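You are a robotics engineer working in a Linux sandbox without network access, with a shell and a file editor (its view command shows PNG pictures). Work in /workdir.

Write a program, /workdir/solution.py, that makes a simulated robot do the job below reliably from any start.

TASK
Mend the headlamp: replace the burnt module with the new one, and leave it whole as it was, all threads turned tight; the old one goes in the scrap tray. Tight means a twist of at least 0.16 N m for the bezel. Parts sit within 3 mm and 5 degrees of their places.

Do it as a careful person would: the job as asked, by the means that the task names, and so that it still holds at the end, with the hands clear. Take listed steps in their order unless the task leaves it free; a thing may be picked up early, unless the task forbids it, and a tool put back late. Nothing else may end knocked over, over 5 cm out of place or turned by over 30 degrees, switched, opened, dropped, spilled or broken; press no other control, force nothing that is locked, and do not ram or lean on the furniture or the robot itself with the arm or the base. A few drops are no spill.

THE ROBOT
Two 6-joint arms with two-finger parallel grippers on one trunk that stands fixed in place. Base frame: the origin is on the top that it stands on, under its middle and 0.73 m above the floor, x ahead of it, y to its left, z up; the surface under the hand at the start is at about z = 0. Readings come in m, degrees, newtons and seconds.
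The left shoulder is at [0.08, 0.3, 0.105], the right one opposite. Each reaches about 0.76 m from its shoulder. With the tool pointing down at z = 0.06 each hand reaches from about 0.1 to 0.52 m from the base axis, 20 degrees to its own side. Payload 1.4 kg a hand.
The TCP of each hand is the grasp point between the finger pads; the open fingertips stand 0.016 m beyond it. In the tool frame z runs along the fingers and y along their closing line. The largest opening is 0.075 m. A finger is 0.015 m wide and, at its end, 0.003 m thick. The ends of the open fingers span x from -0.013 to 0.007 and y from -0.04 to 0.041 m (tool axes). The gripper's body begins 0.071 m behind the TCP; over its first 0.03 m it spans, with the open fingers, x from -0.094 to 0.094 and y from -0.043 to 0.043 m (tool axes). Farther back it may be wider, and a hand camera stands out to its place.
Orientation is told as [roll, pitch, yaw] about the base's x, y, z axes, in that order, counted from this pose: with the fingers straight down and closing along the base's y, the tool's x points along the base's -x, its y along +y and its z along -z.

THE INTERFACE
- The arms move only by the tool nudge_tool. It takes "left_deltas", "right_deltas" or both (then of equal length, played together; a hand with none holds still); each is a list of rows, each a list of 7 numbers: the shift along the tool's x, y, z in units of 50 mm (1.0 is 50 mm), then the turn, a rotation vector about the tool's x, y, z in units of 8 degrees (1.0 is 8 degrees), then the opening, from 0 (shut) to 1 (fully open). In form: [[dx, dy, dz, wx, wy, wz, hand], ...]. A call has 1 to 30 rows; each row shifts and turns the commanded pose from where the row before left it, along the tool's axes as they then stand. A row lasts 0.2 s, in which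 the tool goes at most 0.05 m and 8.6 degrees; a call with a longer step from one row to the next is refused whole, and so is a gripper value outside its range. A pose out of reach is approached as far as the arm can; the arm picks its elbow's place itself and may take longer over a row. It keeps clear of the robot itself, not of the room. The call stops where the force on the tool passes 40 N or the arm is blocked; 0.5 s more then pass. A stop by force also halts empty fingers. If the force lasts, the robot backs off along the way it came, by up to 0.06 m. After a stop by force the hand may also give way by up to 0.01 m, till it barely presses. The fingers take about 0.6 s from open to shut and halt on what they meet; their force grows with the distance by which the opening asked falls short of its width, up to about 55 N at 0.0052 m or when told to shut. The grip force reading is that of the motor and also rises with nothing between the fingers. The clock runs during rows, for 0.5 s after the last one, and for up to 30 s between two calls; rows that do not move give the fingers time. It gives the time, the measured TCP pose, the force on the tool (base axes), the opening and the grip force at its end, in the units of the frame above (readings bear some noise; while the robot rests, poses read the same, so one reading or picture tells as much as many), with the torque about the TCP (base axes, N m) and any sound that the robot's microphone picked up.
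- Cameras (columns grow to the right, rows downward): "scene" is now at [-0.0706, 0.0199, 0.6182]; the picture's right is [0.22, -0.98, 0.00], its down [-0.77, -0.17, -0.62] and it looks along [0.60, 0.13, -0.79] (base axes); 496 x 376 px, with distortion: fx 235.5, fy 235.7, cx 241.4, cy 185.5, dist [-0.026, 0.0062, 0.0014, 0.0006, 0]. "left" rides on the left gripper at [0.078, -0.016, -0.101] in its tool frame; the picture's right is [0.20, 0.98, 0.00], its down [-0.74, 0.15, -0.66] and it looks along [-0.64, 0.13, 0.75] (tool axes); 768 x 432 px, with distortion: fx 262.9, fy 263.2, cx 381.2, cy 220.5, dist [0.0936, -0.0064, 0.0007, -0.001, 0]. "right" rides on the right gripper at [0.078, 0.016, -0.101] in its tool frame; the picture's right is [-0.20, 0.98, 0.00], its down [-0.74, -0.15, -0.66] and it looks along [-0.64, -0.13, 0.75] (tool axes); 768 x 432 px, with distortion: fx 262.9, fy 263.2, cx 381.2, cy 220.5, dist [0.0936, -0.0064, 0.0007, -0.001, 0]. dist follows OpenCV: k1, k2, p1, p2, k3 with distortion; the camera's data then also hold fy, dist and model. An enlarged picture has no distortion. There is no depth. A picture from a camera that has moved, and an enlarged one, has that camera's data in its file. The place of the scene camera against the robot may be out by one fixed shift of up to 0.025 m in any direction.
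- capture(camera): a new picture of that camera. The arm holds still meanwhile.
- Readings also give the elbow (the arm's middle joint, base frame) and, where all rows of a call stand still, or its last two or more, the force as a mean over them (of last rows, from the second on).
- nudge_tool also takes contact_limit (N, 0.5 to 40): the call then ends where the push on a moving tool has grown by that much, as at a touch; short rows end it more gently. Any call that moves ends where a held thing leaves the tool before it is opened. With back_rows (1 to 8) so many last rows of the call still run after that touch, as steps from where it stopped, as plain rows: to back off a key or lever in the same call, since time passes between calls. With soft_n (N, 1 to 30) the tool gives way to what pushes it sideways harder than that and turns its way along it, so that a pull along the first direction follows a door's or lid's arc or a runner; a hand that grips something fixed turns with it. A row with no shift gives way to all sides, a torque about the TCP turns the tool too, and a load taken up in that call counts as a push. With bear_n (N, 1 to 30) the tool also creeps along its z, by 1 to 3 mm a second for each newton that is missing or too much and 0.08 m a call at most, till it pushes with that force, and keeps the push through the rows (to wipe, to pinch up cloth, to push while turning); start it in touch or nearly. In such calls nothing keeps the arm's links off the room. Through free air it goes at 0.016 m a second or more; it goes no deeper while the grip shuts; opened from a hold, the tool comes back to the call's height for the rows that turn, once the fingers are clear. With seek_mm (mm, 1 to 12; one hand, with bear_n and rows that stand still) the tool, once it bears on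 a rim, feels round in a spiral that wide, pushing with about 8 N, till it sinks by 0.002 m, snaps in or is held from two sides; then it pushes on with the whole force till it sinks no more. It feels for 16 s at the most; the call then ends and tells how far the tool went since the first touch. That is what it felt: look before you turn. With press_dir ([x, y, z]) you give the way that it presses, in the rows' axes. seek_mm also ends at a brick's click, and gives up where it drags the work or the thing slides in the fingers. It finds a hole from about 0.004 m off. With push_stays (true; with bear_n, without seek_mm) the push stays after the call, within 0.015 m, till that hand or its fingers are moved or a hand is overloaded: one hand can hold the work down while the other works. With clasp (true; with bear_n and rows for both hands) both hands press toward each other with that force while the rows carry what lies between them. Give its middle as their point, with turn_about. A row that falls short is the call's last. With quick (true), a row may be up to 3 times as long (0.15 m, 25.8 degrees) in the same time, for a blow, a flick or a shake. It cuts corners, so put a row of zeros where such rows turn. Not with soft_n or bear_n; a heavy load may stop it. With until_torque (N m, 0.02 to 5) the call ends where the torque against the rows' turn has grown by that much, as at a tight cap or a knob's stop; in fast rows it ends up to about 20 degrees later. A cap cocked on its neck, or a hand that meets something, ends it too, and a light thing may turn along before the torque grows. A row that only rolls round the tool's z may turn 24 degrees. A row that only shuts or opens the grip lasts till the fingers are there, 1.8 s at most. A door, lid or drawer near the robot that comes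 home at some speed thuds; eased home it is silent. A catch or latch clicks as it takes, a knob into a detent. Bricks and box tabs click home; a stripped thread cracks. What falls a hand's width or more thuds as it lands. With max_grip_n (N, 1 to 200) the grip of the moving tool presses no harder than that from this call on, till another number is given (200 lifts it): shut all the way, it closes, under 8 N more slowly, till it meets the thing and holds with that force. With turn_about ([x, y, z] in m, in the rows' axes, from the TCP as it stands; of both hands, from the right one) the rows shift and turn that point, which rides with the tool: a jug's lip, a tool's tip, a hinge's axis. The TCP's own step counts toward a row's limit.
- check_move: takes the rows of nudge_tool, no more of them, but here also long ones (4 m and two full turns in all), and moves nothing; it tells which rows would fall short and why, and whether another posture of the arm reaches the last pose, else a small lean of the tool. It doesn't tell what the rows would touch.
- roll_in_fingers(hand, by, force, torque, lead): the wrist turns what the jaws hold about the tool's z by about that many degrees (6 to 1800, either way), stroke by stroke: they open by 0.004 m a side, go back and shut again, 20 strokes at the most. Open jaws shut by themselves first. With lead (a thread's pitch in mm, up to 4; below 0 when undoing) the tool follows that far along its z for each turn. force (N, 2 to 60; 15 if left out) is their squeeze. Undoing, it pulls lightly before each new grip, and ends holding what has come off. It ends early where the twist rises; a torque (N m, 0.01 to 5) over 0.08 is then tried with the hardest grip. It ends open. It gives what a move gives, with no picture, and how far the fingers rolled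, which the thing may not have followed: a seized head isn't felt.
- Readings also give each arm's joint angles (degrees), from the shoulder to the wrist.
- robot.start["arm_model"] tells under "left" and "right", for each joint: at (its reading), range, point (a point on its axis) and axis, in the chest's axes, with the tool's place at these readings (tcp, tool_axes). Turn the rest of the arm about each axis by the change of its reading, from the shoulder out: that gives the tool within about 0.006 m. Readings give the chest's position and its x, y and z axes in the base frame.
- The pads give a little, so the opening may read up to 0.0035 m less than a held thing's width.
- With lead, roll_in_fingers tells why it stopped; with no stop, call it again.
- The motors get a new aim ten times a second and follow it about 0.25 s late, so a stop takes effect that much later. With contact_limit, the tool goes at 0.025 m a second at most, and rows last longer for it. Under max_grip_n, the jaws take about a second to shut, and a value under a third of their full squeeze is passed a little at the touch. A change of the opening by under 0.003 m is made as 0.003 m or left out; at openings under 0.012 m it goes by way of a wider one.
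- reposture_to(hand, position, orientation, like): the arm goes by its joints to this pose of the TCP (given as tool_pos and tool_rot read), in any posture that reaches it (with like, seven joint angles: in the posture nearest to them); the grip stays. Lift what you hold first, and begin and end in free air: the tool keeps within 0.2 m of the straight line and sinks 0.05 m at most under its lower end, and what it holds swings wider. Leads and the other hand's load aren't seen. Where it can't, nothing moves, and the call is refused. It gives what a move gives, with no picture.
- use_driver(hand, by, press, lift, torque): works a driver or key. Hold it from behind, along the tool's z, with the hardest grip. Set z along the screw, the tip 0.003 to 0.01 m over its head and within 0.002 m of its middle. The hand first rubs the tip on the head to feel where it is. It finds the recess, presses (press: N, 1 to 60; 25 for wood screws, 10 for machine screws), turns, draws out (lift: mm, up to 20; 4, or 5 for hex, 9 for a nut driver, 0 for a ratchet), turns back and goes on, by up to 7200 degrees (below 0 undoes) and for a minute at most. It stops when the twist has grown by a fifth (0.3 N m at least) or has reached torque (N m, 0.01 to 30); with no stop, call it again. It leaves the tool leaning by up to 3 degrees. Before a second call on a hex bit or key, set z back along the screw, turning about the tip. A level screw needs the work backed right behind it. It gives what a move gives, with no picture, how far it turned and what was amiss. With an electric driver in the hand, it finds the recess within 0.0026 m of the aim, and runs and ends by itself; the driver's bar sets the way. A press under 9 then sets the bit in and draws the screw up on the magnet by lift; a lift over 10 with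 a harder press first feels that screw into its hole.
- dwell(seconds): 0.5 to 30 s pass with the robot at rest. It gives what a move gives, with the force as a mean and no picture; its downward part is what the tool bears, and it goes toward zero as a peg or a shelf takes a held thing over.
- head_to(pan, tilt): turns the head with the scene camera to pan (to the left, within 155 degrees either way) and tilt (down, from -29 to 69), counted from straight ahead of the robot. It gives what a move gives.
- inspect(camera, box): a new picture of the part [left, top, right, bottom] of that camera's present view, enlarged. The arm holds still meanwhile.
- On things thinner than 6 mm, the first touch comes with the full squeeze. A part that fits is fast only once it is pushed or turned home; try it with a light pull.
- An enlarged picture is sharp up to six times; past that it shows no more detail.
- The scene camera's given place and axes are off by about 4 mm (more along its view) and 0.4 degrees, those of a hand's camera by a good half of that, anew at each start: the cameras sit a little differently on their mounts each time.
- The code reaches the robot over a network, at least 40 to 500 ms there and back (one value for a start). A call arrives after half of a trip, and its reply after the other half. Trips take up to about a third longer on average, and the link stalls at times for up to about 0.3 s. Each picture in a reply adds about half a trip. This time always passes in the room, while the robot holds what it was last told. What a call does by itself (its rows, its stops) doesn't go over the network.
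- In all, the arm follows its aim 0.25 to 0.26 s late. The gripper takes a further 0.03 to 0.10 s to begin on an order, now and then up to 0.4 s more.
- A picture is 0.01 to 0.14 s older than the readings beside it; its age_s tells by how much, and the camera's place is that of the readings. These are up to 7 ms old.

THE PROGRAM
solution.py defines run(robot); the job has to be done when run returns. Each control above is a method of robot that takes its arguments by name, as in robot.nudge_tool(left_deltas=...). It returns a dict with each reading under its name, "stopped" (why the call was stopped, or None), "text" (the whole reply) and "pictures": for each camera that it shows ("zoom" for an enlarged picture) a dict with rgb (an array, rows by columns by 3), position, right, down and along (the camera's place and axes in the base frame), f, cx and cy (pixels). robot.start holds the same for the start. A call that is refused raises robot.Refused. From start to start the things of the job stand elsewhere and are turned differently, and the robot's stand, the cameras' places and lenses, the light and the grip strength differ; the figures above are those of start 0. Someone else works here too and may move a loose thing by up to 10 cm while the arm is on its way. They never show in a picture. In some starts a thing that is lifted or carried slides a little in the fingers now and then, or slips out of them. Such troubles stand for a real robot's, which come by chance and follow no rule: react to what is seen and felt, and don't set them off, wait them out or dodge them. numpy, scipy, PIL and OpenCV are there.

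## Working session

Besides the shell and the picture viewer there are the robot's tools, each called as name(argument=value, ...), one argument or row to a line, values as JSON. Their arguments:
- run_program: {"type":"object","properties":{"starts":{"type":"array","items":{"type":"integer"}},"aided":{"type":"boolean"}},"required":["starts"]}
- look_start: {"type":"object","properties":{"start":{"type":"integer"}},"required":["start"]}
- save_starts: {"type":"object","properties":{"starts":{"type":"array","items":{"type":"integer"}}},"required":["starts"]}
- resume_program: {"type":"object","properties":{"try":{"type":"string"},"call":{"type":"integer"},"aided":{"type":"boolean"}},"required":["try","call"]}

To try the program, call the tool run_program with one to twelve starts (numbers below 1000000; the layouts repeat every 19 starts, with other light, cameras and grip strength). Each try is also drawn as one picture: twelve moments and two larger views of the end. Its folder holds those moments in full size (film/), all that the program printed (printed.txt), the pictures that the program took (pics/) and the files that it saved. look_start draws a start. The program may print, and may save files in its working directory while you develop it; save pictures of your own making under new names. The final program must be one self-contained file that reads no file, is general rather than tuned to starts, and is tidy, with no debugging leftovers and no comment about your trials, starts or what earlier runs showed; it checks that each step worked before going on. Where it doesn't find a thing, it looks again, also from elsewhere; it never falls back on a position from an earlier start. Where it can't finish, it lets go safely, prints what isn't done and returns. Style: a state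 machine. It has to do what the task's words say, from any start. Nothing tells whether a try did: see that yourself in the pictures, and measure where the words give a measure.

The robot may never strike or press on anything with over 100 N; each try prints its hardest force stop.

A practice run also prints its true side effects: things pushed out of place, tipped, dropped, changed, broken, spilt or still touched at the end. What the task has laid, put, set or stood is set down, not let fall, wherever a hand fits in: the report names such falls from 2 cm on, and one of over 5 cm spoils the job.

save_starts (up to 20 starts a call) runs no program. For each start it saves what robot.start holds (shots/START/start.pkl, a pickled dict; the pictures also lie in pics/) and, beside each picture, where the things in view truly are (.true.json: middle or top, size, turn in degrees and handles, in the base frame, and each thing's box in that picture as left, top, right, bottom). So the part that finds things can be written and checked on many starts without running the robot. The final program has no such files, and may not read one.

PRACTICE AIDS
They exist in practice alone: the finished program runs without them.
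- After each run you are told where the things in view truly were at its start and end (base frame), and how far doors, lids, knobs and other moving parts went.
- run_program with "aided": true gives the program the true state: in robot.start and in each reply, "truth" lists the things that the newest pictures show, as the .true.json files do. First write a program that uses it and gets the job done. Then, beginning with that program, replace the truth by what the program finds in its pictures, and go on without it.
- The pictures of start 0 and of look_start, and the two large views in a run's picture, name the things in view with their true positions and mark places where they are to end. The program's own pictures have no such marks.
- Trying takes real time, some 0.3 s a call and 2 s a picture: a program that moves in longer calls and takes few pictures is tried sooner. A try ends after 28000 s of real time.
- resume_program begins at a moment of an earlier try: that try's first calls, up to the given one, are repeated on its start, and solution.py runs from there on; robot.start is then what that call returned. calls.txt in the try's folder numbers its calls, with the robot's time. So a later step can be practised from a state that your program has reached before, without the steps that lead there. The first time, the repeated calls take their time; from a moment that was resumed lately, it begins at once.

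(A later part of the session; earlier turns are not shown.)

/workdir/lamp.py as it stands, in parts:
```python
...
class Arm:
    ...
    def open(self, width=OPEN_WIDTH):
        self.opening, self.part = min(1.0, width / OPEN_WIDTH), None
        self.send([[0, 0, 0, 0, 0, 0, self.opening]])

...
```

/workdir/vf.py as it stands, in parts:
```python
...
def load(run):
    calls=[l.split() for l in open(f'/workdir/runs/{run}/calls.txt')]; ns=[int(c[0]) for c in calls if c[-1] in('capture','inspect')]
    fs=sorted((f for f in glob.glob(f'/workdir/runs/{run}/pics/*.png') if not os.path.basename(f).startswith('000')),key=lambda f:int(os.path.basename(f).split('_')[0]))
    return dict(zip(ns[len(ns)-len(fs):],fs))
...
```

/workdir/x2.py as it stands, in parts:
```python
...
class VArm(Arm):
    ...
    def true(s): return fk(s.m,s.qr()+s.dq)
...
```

```bash
cd /workdir; cat runs/022_start18/printed.txt | head -20; sed -n 125,136p runs/022_start18/calls.txt | cut -c1-200; ls runs/022_start18; python3 - <<'E'
import json,glob
for f in sorted(glob.glob('/workdir/shots/18/*.true.json')+glob.glob('/workdir/shots/18/pics/*.true.json'))[:1]:
    for t in json.load(open(f)) if isinstance(json.load(open(f)),list) else json.load(open(f)).values(): print(t)
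E
```

```text
Trying to take off the reflector and lens: the reflector and lens does not stand where it was put.
Trying to put in the new module: the new module is not between the fingers.
Trying to put in the new module: the new module is not between the fingers.
Trying to put in the new module: the new module is not between the fingers.
Trying to put in the new module: the new module is not between the fingers.
Trying to put in the new module: the new module is not between the fingers.
Not done: put in the new module; put back the reflector and lens; put back the bezel; screw the bezel tight; check the result.
125 208.3 s capture
126 208.4 s inspect
127 211.3 s nudge_tool
128 211.4 s capture
129 211.6 s inspect
130 214.5 s nudge_tool
131 215.5 s nudge_tool
132 215.5 s capture
133 215.7 s inspect
134 217.3 s nudge_tool
135 218.8 s nudge_tool
136 218.9 s capture
calls.txt
dbg.txt
film
film.png
fits.pkl
pics
printed.txt
shakes.pkl
solution.py
0.0
[{'name': 'new module', 'centre': [0.394, 0.005, 0.023], 'size': [0.024, 0.024, 0.021], 'yaw': 124.0, 'tilt': 0, 'foot_top_z': [0.012, 0.033]}, {'name': 'lens', 'centre': [0.32, 0.05, 0.08], 'size': [0.035, 0.035, 0.016], 'yaw': -90.0, 'tilt': 0, 'foot_top_z': [0.072, 0.088]}, {'name': 'bezel', 'centre': [0.32, 0.05, 0.067], 'size': [0.047, 0.047, 0.048], 'yaw': -90.0, 'tilt': 0, 'foot_top_z': [0.043, 0.092]}, {'name': 'scrap tray', 'top': [0.415, 0.235, 0.016], 'size': [0.082, 0.062], 'yaw': -90.0}, {'name': 'scrap tray', 'centre': [0.415, 0.235, 0.022], 'size': [0.09, 0.07, 0.02], 'yaw': -90.0, 'tilt': 0, 'foot_top_z': [0.012, 0.032], 'box': [218, 82, 362, 197]}, {'name': 'headlamp board', 'centre': [0.365, 0.05, 0.012], 'size': [0.48, 0.32, 0.024], 'yaw': -90.0, 'tilt': 0, 'foot_top_z': [0.0, 0.024], 'box': [-64, -31, 392, 249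]}, {'name': 'headlamp body', 'centre': [0.319, 0.05, 0.031], 'size': [0.304, 0.054, 0.038], 'yaw': -90.0, 'tilt': 0, 'foot_top_z': [0.012, 0.05]}, {'name': 'headlamp leaflet', 'centre': [0.633, 0.05, 0.133], 'size': [0.42, 0.193, 0.265], 'yaw': -90.0, 'tilt': 0, 'foot_top_z': [0.0, 0.265], 'box': [-65, 205, 329, 474]}]
```

```bash
cd /workdir && ls && wc -l src/*.py && cat build.py dev.py sh.sh
```

```text
__pycache__
an1.py
bfit.py
build.py
bundle.py
col.py
dev.py
ds.py
ds6.pkl
fing.py
fing2.py
fing3.py
fing4.py
fingers.pkl
green.py
kin.py
lamp.py
looks.pkl
lst.py
mont.py
pics
replay1.py
runs
scene.pkl
sh.sh
shots
shw.py
solution.py
src
start0
t_arm.py
t_b.py
t_b2.py
t_cal.py
t_col.py
t_face.py
t_part.py
t_plan.py
t_reach.py
t_rep.py
t_rep2.py
t_rim.py
t_slide.py
t_st.py
t_var.py
vf.py
x2.py
xlib.py
   30 src/00_head.py
  121 src/10_geometry.py
  165 src/20_view.py
  105 src/30_calib.py
  159 src/40_parts.py
  198 src/50_arm.py
  465 src/60_job.py
 1243 total
import glob
open('/workdir/lamp.py','w').write(''.join(open(f).read() for f in sorted(glob.glob('/workdir/src/*.py'))).rstrip()+'\n')
"""Development wrapper: logs calls, fits and the truth."""
import sys,pickle,time,traceback,importlib,numpy as np,cv2
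sys.path.insert(0,'/workdir')
import lamp
from lamp import *
np.set_printoptions(suppress=True,linewidth=220,precision=1,floatmode='fixed')
G=dict(clock=0,n=0,truth={},pic=0,Bc=None); FITS=[]; SH=[]
def out(*a):
    with open('dbg.txt','a') as f: print(f"[{G['n']} {G['clock']:.0f}s]",*a,file=f)
def W(p): return (np.asarray(p)+(G['Bc'] if G['Bc'] is not None else 0))*1000
class Rec:
    def __init__(s,r): s.r=r; s.start=r.start; s.Refused=r.Refused; s.see(r.start)
    def see(s,r):
        G['clock']=r.get('clock',G['clock'])
        for t in r.get('truth') or []:
            if 'centre' in t:
                if t['name']=='headlamp board': G['Bc']=np.array([*t['centre'][:2],0])
                if any(k in t['name'] for k in ('switch','board','leaflet')) or 'foot_top_z' not in t: continue
                v=(*t['centre'][:2],t['foot_top_z'][0],t['tilt'])
                if G['truth'].get(t['name'])!=v: out('      TRUTH',t['name'],np.array(v[:3])*1000,'tilt',t['tilt'],'yaw',t['yaw'])
                G['truth'][t['name']]=v
    def __getattr__(s,name):
        def call(**kw):
            G['n']+=1; r=getattr(s.r,name)(**kw); s.see(r); G['last']=r
            for p in r.get('pictures',{}).values(): p['n']=G['n']
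            extra=[l for l in r['text'].split('\n') if any(k in l for k in ('sound','hear','reach','stopp','Stop','click','thud','crack'))]
            if r['stopped'] or extra: out('   NOTE',r['stopped'],extra)
            return r
        return call
def wrap(cls,name,fn,before=None):
    if not hasattr(cls,name): return
    f=getattr(cls,name)
    def g(s,*a,**k):
        pre=before(s,*a,**k) if before else None
        r=f(s,*a,**k); fn(s,r,pre,*a,**k); return r
    setattr(cls,name,g)
def st(a):
    r=G['last']; h=a.held; e=(a.tool[:3,3]-a.calibration.tool(a.goal)[:3,3])*1000
    return f"{a.side[0]} foot {W(h[:3,3])} tilt {lamp.tilt_of(h):.1f} spin {a.spin:.0f} err {e} F {r.get(a.side+'_wrist_force')} tw {a.twist} w {a.width}"
for m in ('move','shake'): wrap(Arm,m,lambda s,r,pre,*a,m=m,**k:out(m,st(s)))
for m in ('open','close'): wrap(Arm,m,lambda s,r,pre,*a,m=m,**k:out(m,st(s),G['last'].get(s.side+'_gripper_force')))
wrap(Arm,'look',lambda s,r,pre:out('  look',s.sure,'jump',(s.tool[:3,3]-pre)*1000,'dq',np.degrees(s.calibration.values[:6])),lambda s:s.tool[:3,3])
wrap(Arm,'shake',lambda s,r,pre,*a:SH.append((G['n'],s.side,s.part is not None,s.goal,s.angles,s.command)))
wrap(View,'__init__',lambda s,r,pre,p:setattr(s,'n',p.get('n',0)))
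def spot(s,r,pre,v,*a,**k): G['sup']=[round(float(x[1]),2) for x in r]; r or out('    nospot',s.name)
wrap(Shape,'spot',spot)
def fit(s,r,pre,v,p,ex,tilt,rise):
    FITS.append(dict(n=v.n,name=s.name,cam=v.pose,pose=r[0],start=p,expected=ex,rise=rise,share=r[1],tilt=tilt,hidden=np.packbits(v.hidden),zoom=not v.lens.any(),truth=dict(G['truth']),Bc=G['Bc']))
    if not v.lens.any(): out('    fit',s.name,W(r[0][:3,3]),'tilt',np.degrees(r[0][:2,2]),f"sup {G['sup']} share {r[1]:.2f}")
wrap(Shape,'fit',fit)
wrap(Job,'plan',lambda s,r,pre,part,*a:out('PLAN',part.name,r[0].side,'lean',round(float(np.degrees(np.arcsin(r[1][0,2])))),r[2]))
wrap(Job,'find_standing',lambda s,r,pre,v,part:out('  find',part.name,v.n,None if r is None else W(r)))
for step in Step: wrap(Job,step.name.lower(),lambda *a,**k:None,lambda s,step=step:out('=====',step.name))
for name in ('find_tray','find_lamp'):
    def g(v,f=getattr(lamp,name),name=name):
        r=f(v); out('  '+name,v.n,None if r is None else W(r)); return r
    setattr(lamp,name,g)
_t=Trouble.__init__
def ti(s,*a): _t(s,*a); out('!!!! TROUBLE',*a)
Trouble.__init__=ti
def run(robot):
    t=time.time()
    try: lamp.run(Rec(robot))
    except Exception: out(traceback.format_exc()); print(traceback.format_exc()[-600:])
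    finally: out('END real',round(time.time()-t)); pickle.dump(FITS,open('fits.pkl','wb')); pickle.dump(SH,open('shakes.pkl','wb'))
#!/bin/bash
# sh.sh RUN FROM_STEP [TO_STEP]: compact log, best fit only
python3 - "$@" <<'P'
import sys,re
run,a=sys.argv[1:3]; b=sys.argv[3] if len(sys.argv)>3 else '@@@'
L=open(f'/workdir/runs/{run}/dbg.txt').read().split('\n'); on=False; out=[]
for l in L:
    n=int(l[1:].split()[0]) if l.startswith('[') else -1
    if (a.isdigit() and n>=int(a)) or '===== '+a in l: on=True
    if on and ((b.isdigit() and n>int(b)) or '===== '+b in l): break
    if not on: continue
    l=re.sub(r' dq \[.*','',l); l=re.sub(r' sup \[.*?\]','',l); l=re.sub(r' +',' ',l)
    if 'look True' in l: continue
    if ' fit ' in l and out and out[-1].split('[')[1]==l.split('[')[1]:
        if float(l.split()[-1])>float(out[-1].split()[-1]): out[-1]=l
        continue
    out.append(l)
print('\n'.join(out))
P
```

```bash
cd /workdir && cat src/00_head.py src/10_geometry.py src/20_view.py
```

```text
import itertools
from collections import Counter
from contextlib import suppress
from enum import Enum, auto
from functools import cached_property

import cv2
import numpy as np
from scipy.spatial.transform import Rotation

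EDGE_FLOOR = 0.035
BOARD_HALF = np.array([0.1605, 0.2405])
BOARD_TOP = 0.012
BODY_TOP = 0.043
TRAY_FLOOR = 0.016
TRAY_SIDES = np.array([0.07, 0.09])
TONE_DOUBT = np.array([0.3, 0.12, 0.15])
ANY, BRIGHTER, DARKER, REDDER = np.array([[0, 0, 0], [1, 0, 0], [-1, 0, 0], [0, 1, 0]])
OPEN_WIDTH = 0.075
PADS = np.array([0.002, 0.0, 0.012])

# Outlines of the right hand's fingers as its camera sees them, in tool axes with the jaws shut:
# inner root, inner knee, both corners of the tip, outer knee, shoulder. The left hand is the mirror image.
FINGERS = 1e-3 * np.array([
    [[-28.59, 1.65, -22.35], [-0.98, 3.23, 7.0], [5.53, 1.23, 11.63],
     [8.13, -0.83, 12.81], [7.78, -5.96, -14.21], [5.63, -22.85, -47.76]],
    [[-42.54, 0.95, -37.97], [-5.23, -1.75, 0.31], [6.96, -1.06, 10.66],
     [7.78, 1.64, 12.92], [8.34, 6.42, -15.46], [8.45, 23.71, -57.22]]])


# ---------------------------------------------------------------- geometry

UP = np.array([0.0, 0.0, 1.0])
FINGERS_DOWN = np.diag([-1.0, 1.0, -1.0])


def turn(vector):
    """Rotation matrix of a rotation vector."""
    return cv2.Rodrigues(np.asarray(vector, float))[0]


def turn_vector(matrix):
    return Rotation.from_matrix(matrix).as_rotvec()


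def frame(axes=np.eye(3), origin=(0, 0, 0)):
    result = np.eye(4)
    result[:3, :3], result[:3, 3] = axes, origin
    return result


def nudge_frame(six):
    """Frame for three small turns and three shifts."""
    return frame(turn(six[:3]), six[3:6])


def apply(pose, points):
    return np.asarray(points) @ pose[:3, :3].T + pose[:3, 3]


def unit(vectors):
    vectors = np.asarray(vectors, float)
    return vectors / (np.linalg.norm(vectors, axis=-1, keepdims=True) + 1e-12)


def square_up(axes):
    left, _, right = np.linalg.svd(axes)
    return left @ right


def distance(a, b):
    """Distance in plan view."""
    return float(np.hypot(a[0] - b[0], a[1] - b[1]))


def at_height(point, z):
    return np.array([point[0], point[1], z])


def on_ground(points):
    """The points moved down or up onto the board, or onto the bench beside it."""
    points = np.array(points)
    points[..., 2] = BOARD_TOP * np.all(np.abs(points[..., :2]) < BOARD_HALF + 0.005, -1)
    return points


class Chain:
    """Kinematics of one arm in the base frame; angles in radians."""

    def __init__(self, start, side):
        model = start["arm_model"][side]
        self.joints = joints = [i for i, axis in enumerate(model["axis"]) if np.any(axis)]
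        chest = frame(square_up(np.transpose(start["chest axes"])), start["chest position"])
        self.home = np.radians(model["at"])[joints]
        self.limits = np.radians(model["range"])[joints]
        self.points = apply(chest, np.array(model["point"])[joints])
        self.axes = unit(np.array(model["axis"])[joints]) @ chest[:3, :3].T
        self.tool = chest @ frame(square_up(np.transpose(model["tool_axes"])), model["tcp"])

    def walk(self, angles):
        pose, points, axes = np.eye(4), [], []
        for point, axis, angle in zip(self.points, self.axes, angles - self.home):
            points.append(apply(pose, point))
            axes.append(pose[:3, :3] @ axis)
            spin = turn(axis * angle)
            pose = pose @ frame(spin, point - spin @ point)
        return pose @ self.tool, np.array(points), np.array(axes)

    def forward(self, angles):
        return self.walk(angles)[0]

    def inverse(self, goal, angles):
        """Joint angles near the given ones that reach the goal, or None."""
        angles = np.array(angles)
        for _ in range(40):
            pose, points, axes = self.walk(angles)
            miss = np.r_[goal[:3, 3] - pose[:3, 3], 0.2 * turn_vector(goal[:3, :3] @ pose[:3, :3].T)]
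            if np.abs(miss).max() < 2e-6:
                return angles
            slope = np.vstack([np.cross(axes, pose[:3, 3] - points).T, 0.2 * axes.T])
            step = np.linalg.solve(slope.T @ slope + 1e-6 * np.eye(6), slope.T @ miss)
            angles += step / max(1.0, np.abs(step).max() / 0.3)
        return None


def robust_fit(misses, start, mean, information, scale, rounds=3):
    """Gauss-Newton fit of pixel misses with a Gaussian prior; misses far over scale count little.

    Returns the parameters, their information matrix and the misses left.
    """
    values = np.array(start, float)
    for _ in range(rounds):
        miss = misses(values)
        slope = np.stack([(misses(values + 1e-6 * e) - miss) / 1e-6 for e in np.eye(len(values))], 1)
        weight = 1 / (2 * scale * (1 + (miss / scale) ** 2)) ** 2
        total = information + (slope.T * weight) @ slope
        values -= np.linalg.solve(total, slope.T @ (weight * miss) + information @ (values - mean))
    return values, total, misses(values)


def grid(*ranges):
    """All points of a grid, given (half width, step) for each axis."""
    axes = [np.arange(-half, half + step / 2, step) for half, step in ranges]
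    return np.stack(np.meshgrid(*axes), -1).reshape(-1, len(ranges))


def spread(*sigmas):
    """Information matrix of independent errors."""
    return np.diag(1 / np.hstack(sigmas).astype(float) ** 2)


# ---------------------------------------------------------------- pictures

class View:
    """A picture with its lens and its pose (camera to world)."""

    def __init__(self, picture):
        self.rgb = np.asarray(picture["rgb"], np.float32)
        self.height, self.width = self.rgb.shape[:2]
        self.focal = np.array([picture["f"], picture.get("fy", picture["f"])])
        self.centre = np.array([picture["cx"], picture["cy"]])
        self.lens = np.array(picture.get("dist", np.zeros(5)), float)
        axes = np.stack([picture["right"], picture["down"], picture["along"]], 1)
        self.told = frame(square_up(axes), picture["position"])
        self.pose = self.told
        self.hidden = np.zeros((self.height, self.width), np.uint8)

    def local(self, points, pose=None):
        pose = self.pose if pose is None else pose
        return (np.asarray(points) - pose[:3, 3]) @ pose[:3, :3]

    def project(self, points, pose=None):
        local = self.local(points, pose)
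        flat = np.clip(local[..., :2] / np.maximum(local[..., 2:], 1e-3), -2.5, 2.5)
        x, y = flat[..., 0], flat[..., 1]
        k1, k2, p1, p2, k3 = self.lens
        r2 = np.minimum(x * x + y * y, 6.0)
        gain = 1 + r2 * (k1 + r2 * (k2 + r2 * k3))
        bent = np.stack([x * gain + 2 * p1 * x * y + p2 * (r2 + 2 * x * x),
                         y * gain + 2 * p2 * x * y + p1 * (r2 + 2 * y * y)], -1)
        return bent * self.focal + self.centre

    def rays(self, pixels):
        """Directions of pixels in the camera's own axes."""
        flat = (np.reshape(pixels, (-1, 1, 2)) - self.centre) / self.focal
        flat = cv2.undistortPointsIter(flat, np.eye(3), self.lens, None, None, (cv2.TERM_CRITERIA_COUNT, 20, 0))
        return np.c_[flat[:, 0], np.ones(len(flat))]

    def on_plane(self, rays, z, pose=None):
        pose = self.pose if pose is None else pose
        rays = rays @ pose[:3, :3].T
        return pose[:3, 3] + rays * (z - pose[2, 3]) / np.minimum(rays[:, 2:], -1e-3)

    def pixels_per_metre(self, point):
        return self.focal[0] / max(self.local(point)[2], 0.02)

    def shows(self, pixels, margin=3):
        """Which pixels lie in the picture and are not known to be covered."""
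        x, y = np.moveaxis(np.round(pixels).astype(int), -1, 0)
        inside = (x >= margin) & (x < self.width - margin) & (y >= margin) & (y < self.height - margin)
        return inside & (self.hidden[np.clip(y, 0, self.height - 1), np.clip(x, 0, self.width - 1)] == 0)

    def hide(self, points, margin):
        """Marks the convex outline of the points, grown by a margin in metres, as covered."""
        hull = cv2.convexHull(np.round(self.project(points)).astype(np.int32))
        grow = int(np.ceil(2 * margin * self.pixels_per_metre(np.mean(points, 0))))
        cv2.fillConvexPoly(self.hidden, hull, 1)
        cv2.polylines(self.hidden, [hull], True, 1, max(1, grow))

    def box_round(self, points):
        """A box of the picture's own proportions round the points, for an enlarged picture."""
        pixels, size = self.project(points), np.array([self.width, self.height])
        half = size / 2 * np.clip(np.max((np.ptp(pixels, axis=0) + 12) / size), 1 / 6, 1)
        middle = np.clip((pixels.min(0) + pixels.max(0)) / 2, half, size - half)
        return np.r_[middle - half, middle + half].round().astype(int).tolist()

    @staticmethod
    def sample(image, pixels):
        flat = np.asarray(pixels, np.float32).reshape(-1, pixels.shape[-2], 2)
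        parts = [cv2.remap(image, flat[i:i + 30000], None, cv2.INTER_LINEAR, borderMode=cv2.BORDER_REPLICATE)
                 for i in range(0, len(flat), 30000)]
        return np.concatenate(parts).reshape(*pixels.shape[:-1], -1)

    @cached_property
    def tones(self):
        """Log brightness, redness and yellowness: edges in them outlast shadows."""
        red, green, blue = np.log(cv2.GaussianBlur(self.rgb, (0, 0), 0.8) + 20).transpose(2, 0, 1)
        return np.dstack([(red + 2 * green + blue) / 4, 1.5 * (red - green), green - blue])

    @cached_property
    def slopes(self):
        blurred = cv2.GaussianBlur(self.tones, (0, 0), 1.0)
        return [cv2.Sobel(blurred, cv2.CV_32F, dx, 1 - dx, scale=0.5) for dx in (1, 0)]

    @cached_property
    def board(self):
        """Mask of the green board."""
        green = cv2.GaussianBlur(self.tones[..., 2] - self.tones[..., 1], (0, 0), 1.5)
        mask = (green > np.percentile(green, 98) - 0.09).astype(np.uint8)
        _, labels, stats, _ = cv2.connectedComponentsWithStats(cv2.morphologyEx(mask, cv2.MORPH_OPEN, np.ones((3, 3))))
        large = stats[:, cv2.CC_STAT_AREA] > 0.002 * mask.size
        large[0] = False
        return large[labels]

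    @cached_property
    def board_tones(self):
        return np.median(self.tones[self.board] if self.board.any() else self.tones.reshape(-1, 3), 0)

    @cached_property
    def rim(self):
        """Rays through the board's rim, and rays one pixel farther out."""
        mask = self.board.astype(np.uint8)
        contours = cv2.findContours(mask, cv2.RETR_EXTERNAL, cv2.CHAIN_APPROX_NONE)[0]
        if not contours:
            return np.zeros((2, 0, 3))
        pixels = np.vstack([contour[::3, 0] for contour in contours]).astype(float)
        flat = (self.rays(pixels)[:, :2] * self.focal).astype(np.float32)
        hull = cv2.convexHull(flat)
        outermost = np.array([cv2.pointPolygonTest(hull, point, True) < 3.5 for point in flat.tolist()])
        pixels = pixels[outermost & self.shows(pixels, 6)]
        if len(pixels) < 10:
            return np.zeros((2, 0, 3))
        soft = cv2.GaussianBlur(mask.astype(np.float32), (0, 0), 3)
        slope = np.dstack([cv2.Sobel(soft, cv2.CV_32F, dx, 1 - dx) for dx in (1, 0)])
        normals = -unit(self.sample(slope, pixels))
        green = cv2.GaussianBlur(self.rgb @ np.float32([-0.015, 0.025, -0.01]), (0, 0), 0.8)
        pixels, clear = self.edges(pixels, normals, 3, DARKER, green)
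        return np.array([self.rays(pixels), self.rays(pixels + normals)])[:, clear]

    def rim_misses(self, pose):
        """How many pixels each rim point lies outside the board as seen from the pose."""
        here, beyond = (np.max(np.abs(self.on_plane(rays, BOARD_TOP, pose)[:, :2]) - BOARD_HALF, 1)
                        for rays in self.rim)
        return here / np.maximum(np.abs(beyond - here), 0.7 * (pose[2, 3] - BOARD_TOP) / self.focal[0])

    def normals(self, points, ways, pose=None):
        """Pixels of outline points and the picture's normals there, from (tangent, outward) pairs in space."""
        pixels = self.project(points, pose)
        along = unit(self.project(points + 1e-4 * ways[..., 0, :], pose) - pixels)
        normals = along[..., ::-1] * [1, -1]
        side = np.sum((self.project(points + 1e-4 * ways[..., 1, :], pose) - pixels) * normals, -1, keepdims=True)
        return pixels, np.where(side < 0, -normals, normals)

    def support(self, pixels, normals, outside):
        """How well candidate outlines (candidates x points x 2) lie on edges, from 0 to 1."""
        dx, dy = (self.sample(slope, pixels) for slope in self.slopes)
        across = dx * normals[..., :1] + dy * normals[..., 1:]
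        along = dx * normals[..., 1:] - dy * normals[..., :1]
        strength = np.maximum(np.linalg.norm(across, axis=-1) - np.linalg.norm(along, axis=-1), 0)
        shown = self.shows(pixels)
        merit = shown * (np.sum(across * outside, -1) >= 0) * strength / (strength + 2 * EDGE_FLOOR)
        return merit.sum(-1) / np.maximum(shown.sum(-1), 0.5 * shown.shape[-1])

    def edges(self, pixels, normals, reach, outside, image=None):
        """Finds the edge across each normal; outside tells how the tones change across it.

        Returns the edge pixels and which of them are clear.
        """
        image = self.tones if image is None else image
        steps = np.arange(-reach - 1.5, reach + 1.6, 0.5)
        lines = pixels[:, None] + normals[:, None] * steps[:, None]
        beside = normals[:, None, ::-1] * [1, -1]
        profile = sum(self.sample(image, lines + k * beside) for k in (-1.5, 0, 1.5)) / 3
        change = profile[:, 4:] - profile[:, :-4]
        strength = np.linalg.norm(change, axis=2)
        steps = steps[3:-3]
        before, here, after = strength[:, :-2], strength[:, 1:-1], strength[:, 2:]
        peak = (here >= before) & (here > after) & (np.sum(change[:, 1:-1] * outside[..., None, :], 2) >= 0)
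        merit = peak * np.sqrt(here) * np.exp(-0.5 * (steps / (0.7 * reach)) ** 2)
        rows, best = np.arange(len(pixels)), merit.argmax(1)
        a, b, c = before[rows, best], here[rows, best], after[rows, best]
        offset = steps[best] + 0.25 * np.clip((a - c) / (a - 2 * b + c - 1e-9), -1, 1)
        clear = peak[rows, best] & (b > EDGE_FLOOR) & self.shows(pixels)
        return pixels + normals * offset[:, None], clear
```

```bash
cd /workdir && cat src/30_calib.py src/40_parts.py
```

```text
# ---------------------------------------------------------------- where the cameras and hands truly are

def settle_on_rim(view, pose_of, mean, information):
    """Fits the parameters behind a camera's pose to the board's rim; None if the rim does not bear it out."""
    if view.rim.shape[1] < 25:
        return None
    values = mean
    for scale in (40, 15, 5, 1.5, 0.5):
        values, total, miss = robust_fit(lambda x: view.rim_misses(pose_of(x)), values, mean,
                                         information * 0.5 / scale, scale)
    if np.mean(np.abs(miss) < 1) < 0.5 or (values - mean) @ information @ (values - mean) > 60:
        return None
    return values, total


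def find_board(view):
    """Places the scene camera in the world, whose frame is the board's; returns the base's pose or None."""
    if view.rim.shape[1] < 25:
        return None
    rim = view.on_plane(view.rim[0], BOARD_TOP, view.told)[:, :2]
    middle, sides, angle = cv2.minAreaRect(rim.astype(np.float32))
    if np.abs(np.sort(sides) / BOARD_HALF / 2 - 1).max() > 0.2:
        return None
    yaw = np.radians((angle + (90 if sides[0] > sides[1] else 0) + 90) % 180 - 90)
    base = np.linalg.inv(frame(turn(yaw * UP), at_height(middle, 0)))
    fit = settle_on_rim(view, lambda x: base @ view.told @ nudge_frame(x), np.zeros(6), spread([0.02] * 3, [0.02] * 3))
    if fit is None:
        return None
    view.pose = base @ view.told @ nudge_frame(fit[0])
    return base


def finger_corners(side, width):
    corners = FINGERS + np.array([[[0, -width / 2, 0]], [[0, width / 2, 0]]])
    return corners * [1, 1 if side == "right" else -1, 1]


def find_mount(view, side, nominal):
    """The hand camera's pose in tool axes, from the outline of the open fingers; None if they are unclear."""
    points, ways = [], []
    for corners in finger_corners(side, OPEN_WIDTH):
        away = np.array([0, np.sign(corners[0, 1]), 0])
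        for a, b, count, outward in zip(corners, corners[1:], (10, 3, 1, 6, 12), (-away, -away, [1, 0, 1], away, away)):
            points += [a + (b - a) * (0.08 + 0.84 * (i + 0.5) / count) for i in range(count)]
            ways += [[unit(b - a), outward]] * count
    points, ways = np.array(points), np.array(ways)
    shifts = grid((0.005, 0.001), (0.005, 0.001), (0.009, 0.001))
    pixels = view.project(points - (shifts @ nominal[:3, :3].T)[:, None], nominal)
    support = view.support(pixels, view.normals(points, ways, nominal)[1], BRIGHTER)
    values = np.r_[0, 0, 0, shifts[support.argmax()]]
    for reach in (3, 2):
        pixels, normals = view.normals(points, ways, nominal @ nudge_frame(values))
        found, clear = view.edges(pixels, normals, reach, BRIGHTER)
        values, _, miss = robust_fit(
            lambda x: np.sum((view.project(points, nominal @ nudge_frame(x)) - found) * normals, 1)[clear],
            values, np.zeros(6), spread([0.003] * 3, 0.0015, 0.0015, 0.003), reach / 5)
    return nominal @ nudge_frame(values) if np.sum(np.abs(miss) < 0.6) > 0.6 * len(points) else None


class Calibration:
    """Maps an arm's read joint angles to its tool's true pose, learning from each sight of the board.

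    Parameters: lasting joint offsets, the joints' play at the moment, and the base's pose.
    """

    PLAY = np.radians([0.17, 0.08, 0.08, 0.08, 0.08, 0.1])
    DRIFT = np.radians(0.04)

    def __init__(self, chain, base):
        self.chain, self.base = chain, base
        self.values, self.last_angles = np.zeros(18), chain.home
        self.covariance = np.linalg.inv(spread(np.radians([2, 2, 2, 3, 3, 3]), self.PLAY,
                                               0.002, 0.002, 0.015, 0.02, 0.02, 0.002))

    def tool(self, angles, values=None):
        values = self.values if values is None else values
        return self.base @ nudge_frame(values[12:]) @ self.chain.forward(angles + values[:6] + values[6:12])

    def angles(self, goal, seed):
        """Read joint angles that put the tool at the goal, or None."""
        offsets = self.values[:6] + self.values[6:12]
        found = self.chain.inverse(np.linalg.inv(self.base @ nudge_frame(self.values[12:])) @ goal, seed + offsets)
        return None if found is None else found - offsets

    def learn(self, view, angles, mount):
        mean, covariance = self.values.copy(), self.covariance.copy()
        mean[6:12] = covariance[6:12] = covariance[:, 6:12] = 0
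        drift = self.DRIFT + 0.004 * np.linalg.norm((angles - self.last_angles)[:5])
        covariance += np.diag(np.r_[[drift] * 6, self.PLAY, np.zeros(6)] ** 2)
        fit = settle_on_rim(view, lambda x: self.tool(angles, x) @ mount, mean, np.linalg.inv(covariance))
        if fit is not None:
            self.values, self.covariance, self.last_angles = fit[0], np.linalg.inv(fit[1]), angles
        return fit is not None

    def learn_height(self, angles, point, z, doubt):
        """Takes in that a point, given in tool axes, truly lies at the height z."""
        def height(values):
            return apply(self.tool(angles, values), point)[2]

        slope = np.array([(height(self.values + 1e-6 * e) - height(self.values)) / 1e-6 for e in np.eye(18)])
        gain = self.covariance @ slope / (slope @ self.covariance @ slope + doubt ** 2)
        self.values = self.values + gain * (z - height(self.values))
        self.covariance = self.covariance - np.outer(gain, slope @ self.covariance)


# ---------------------------------------------------------------- the round parts

class Shape:
    """A round part whose foot is its origin; sizes are given in millimetres.

    A ring is (radius, height, arc, outside): arc says which stretch of it shows, outside is as in View.edges.
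    A wall is (radius, lower height, upper height, outside) and gives the two sides of the outline.
    The shape counts as seen when the share enough of its outline lies on edges.
    """

    def __init__(self, name, radius, height, rings, walls=(), enough=0.55):
        self.name, self.radius, self.height = name, radius / 1000, height / 1000
        self.rings, self.walls, self.enough = rings, walls, enough

    def outline(self, pose, eye, count):
        """Outline seen from the eye, in the part's axes: points, (tangent, outward) pairs and polarity."""
        x, y, _ = (eye - pose[:3, 3]) @ pose[:3, :3]
        limb = np.arccos(min(0.95, self.radius / max(np.hypot(x, y), 1e-6)))
        arcs = {"near": (-limb, limb), "far": (limb, 2 * np.pi - limb), "all": (-np.pi, np.pi)}
        rows = []
        for radius, height, arc, outside in self.rings:
            low, high = arcs[arc]
            steps = int(count * (high - low) * np.sqrt(radius / 15))
            rows += [(radius, height, low + (high - low) * (i + 0.5) / steps, 0, *outside) for i in range(steps)]
        for radius, low, high, outside in self.walls:
            steps = max(2, int(count * (high - low) / 20))
            rows += [(radius, height, angle, 1, *outside)
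                     for height in np.linspace(low, high, steps) for angle in (-limb, limb)]
        radius, height, angle, upright, *outside = np.transpose(rows)
        angle += np.arctan2(y, x)
        outward = np.stack([np.cos(angle), np.sin(angle), 0 * angle], 1)
        tangent = np.where(upright[:, None], UP, np.cross(UP, outward))
        points = (radius[:, None] * outward + height[:, None] * UP) / 1000
        return points, np.stack([tangent, outward], 1), np.transpose(outside)

    def hull(self, pose):
        angles = np.linspace(0, 2 * np.pi, 24)
        return apply(pose, [(self.radius * np.cos(a), self.radius * np.sin(a), z)
                            for a in angles for z in (0, self.height)])

    def spot(self, view, pose, shifts):
        """Tries the part at each shift from the pose; returns up to three distinct poses with their support."""
        points, ways, outside = self.outline(pose, view.pose[:3, 3], 5)
        points = apply(pose, points)
        pixels = view.project(points + shifts[:, None])
        support = view.support(pixels, view.normals(points, ways @ pose[:3, :3].T)[1], outside)
        middles, floor, best = pixels.mean(1), max(0.4, 0.8 * support.max()), []
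        while len(best) < 3 and support.max() > floor:
            best.append((frame(origin=shifts[support.argmax()]) @ pose, support.max()))
            support[np.linalg.norm(middles - middles[support.argmax()], axis=1) < 3] = 0
        return best

    def fit(self, view, pose, expected, tilt, rise):
        """Draws the outline from the pose onto the edges; tilt and height may be off the expected by about so much.

        Returns the new pose and the share of the outline that lies on edges.
        """
        information = spread(tilt, tilt, 1e-3, 0.05, 0.05, rise)
        start = np.linalg.inv(expected) @ pose
        values = np.r_[turn_vector(start[:3, :3]), start[:3, 3]]
        for reach in np.maximum(2, view.pixels_per_metre(pose[:3, 3]) / 1000 * np.array([1.4, 1.1, 0.8, 0.5, 0.3])):
            pose = expected @ nudge_frame(values)
            points, ways, outside = self.outline(pose, view.pose[:3, 3], 14)
            pixels, normals = view.normals(apply(pose, points), ways @ pose[:3, :3].T)
            found, clear = view.edges(pixels, normals, reach, outside)
            values, _, miss = robust_fit(
                lambda x: np.sum((view.project(apply(expected @ nudge_frame(x), points)) - found) * normals, 1)[clear],
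                values, np.zeros(6), information, reach / 2.5)
        shown = max(view.shows(pixels).sum(), 0.3 * len(pixels))
        return expected @ nudge_frame(values), np.sum(np.abs(miss) < reach / 2) / shown


class Part(Shape):
    """A shape that gets handled.

    A face is (radius, height, tones against the board's). The pads take the part at the height pads
    above its foot with the force squeeze; on the lamp its foot sits at the height seat.
    """

    def __init__(self, *sizes, faces, pads, squeeze, seat, **outline):
        super().__init__(*sizes, **outline)
        self.pads, self.squeeze, self.seat = pads / 1000, squeeze, seat / 1000
        angles = np.linspace(0, 2 * np.pi, 6, endpoint=False)
        self.face_points = np.array([(r * np.cos(a), r * np.sin(a), z) for r, z, _ in faces for a in angles]) / 1000
        self.face_tones = np.repeat([tones for _, _, tones in faces], len(angles), 0)

    def unlikeness(self, view, feet):
        """How far the colours are from those of the part standing at each foot, from 0 to 1."""
        pixels = view.project(feet[:, None] + self.face_points)
        miss = np.sum(((view.sample(view.tones, pixels) - view.board_tones - self.face_tones) / TONE_DOUBT) ** 2, -1)
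        return np.where(view.shows(pixels), miss / (miss + 3), 1).mean(1)

    def likely_feet(self, view):
        """The spots on or near the board where the colours best suit the part."""
        feet = on_ground(grid((BOARD_HALF[0] + 0.1, 0.002), (BOARD_HALF[1] + 0.1, 0.002), (0, 1)))
        unlikeness, best = self.unlikeness(view, feet), []
        while len(best) < 4 and unlikeness.min() < 0.6:
            best.append(feet[unlikeness.argmin()])
            unlikeness[np.linalg.norm(feet - best[-1], axis=1) < self.radius] = 1
        return best


NECK = Shape("neck", 19, 7, [(19.0, 0, "near", REDDER), (17.7, 6.9, "near", ANY), (13.6, 6.95, "all", BRIGHTER)])
NECK_FOOT = Shape("neck's foot", 19, 7, [(19.0, 0, "near", REDDER)])
OLD_MODULE = Part("burnt module", 12.2, 18,
                  rings=[(12.1, 16.35, "far", BRIGHTER), (12.1, 16.35, "near", DARKER), (9.65, 17.4, "all", ANY),
                         (12.1, 0, "near", BRIGHTER)],
                  walls=[(12.1, 2, 15, BRIGHTER)],
                  faces=[(6, 17.4, (-0.85, 0.27, 0.05)), (11, 17, (-0.75, 0.17, -0.04))],
                  pads=14.5, squeeze=15, seat=43)
NEW_MODULE = Part("new module", 12.2, 18,
                  rings=[(12.1, 16.35, "far", ANY), (9.7, 17.4, "all", DARKER), (12.1, 0, "near", ANY)],
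                  walls=[(12.15, 2, 15, ANY)],
                  faces=[(1, 19, (0.35, 0.19, 0.5)), (6.5, 17.4, (0.55, 0.11, -0.04))],
                  pads=14.5, squeeze=15, seat=43)
OPTICS = Part("reflector and lens", 17.7, 32.3,
              rings=[(17.65, 32.3, "all", DARKER), (17.75, 23.4, "near", ANY), (17.65, 0, "near", ANY)],
              walls=[(17.7, 2, 22, ANY)],
              faces=[(5, 32, (0.35, 0.01, -0.09)), (14, 32, (0.3, 0.02, -0.09))],
              pads=11, squeeze=15, seat=55)
BEZEL = Part("bezel", 23.6, 48.8,
             rings=[(23.6, 0, "near", BRIGHTER), (14.7, 48.8, "near", ANY), (14.6, 48.8, "far", BRIGHTER),
                    (22.25, 48.6, "far", BRIGHTER)],
             walls=[(23.65, 3, 40, BRIGHTER)],
             faces=[(8, 48.8, (-1.5, 0.1, -0.04)), (18.5, 48.8, (-0.9, 0.08, -0.12))],
             pads=18, squeeze=22, seat=48, enough=0.4)


def find_patch(view, redness, yellowness, z):
    """Middle and sides of the largest patch on or near the board whose colour lies in the given ranges, or None."""
    _, red, yellow = np.moveaxis(view.tones - view.board_tones, -1, 0)
    mask = (redness[0] < red) & (red < redness[1]) & (yellowness[0] < yellow) & (yellow < yellowness[1])
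    mask = cv2.morphologyEx(mask.astype(np.uint8), cv2.MORPH_OPEN, np.ones((3, 3)))
    if len(rows) < 40:
        return None
    points = view.on_plane(view.rays(np.c_[columns, rows].astype(float)), z)[:, :2]
    points = points[np.all(np.abs(points) < BOARD_HALF + [0.04, 0.12], 1)]
    if len(points) < 40:
        return None
    points = points[np.linalg.norm(points - np.median(points, 0), axis=1) < 0.08]
    if len(points) < 40:
        return None
    middle, sides, _ = cv2.minAreaRect(points.astype(np.float32))
    return np.array(middle), np.sort(sides)


def find_lamp(view):
    """Foot of the lamp's neck, roughly, or None."""
    patch = find_patch(view, (0.62, 1.1), (0.2, 1.0), BODY_TOP - 0.005)
    return at_height(patch[0], BODY_TOP) if patch and 0.03 < patch[1][0] and patch[1][1] < 0.1 else None


def find_tray(view):
    """Middle of the scrap tray's floor, or None unless all of it is seen."""
    patch = find_patch(view, (0.9, 3.0), (-0.3, 0.2), TRAY_FLOOR + 0.007)
    return at_height(patch[0], TRAY_FLOOR) if patch and np.abs(patch[1] - TRAY_SIDES - 0.008).max() < 0.02 else None
```

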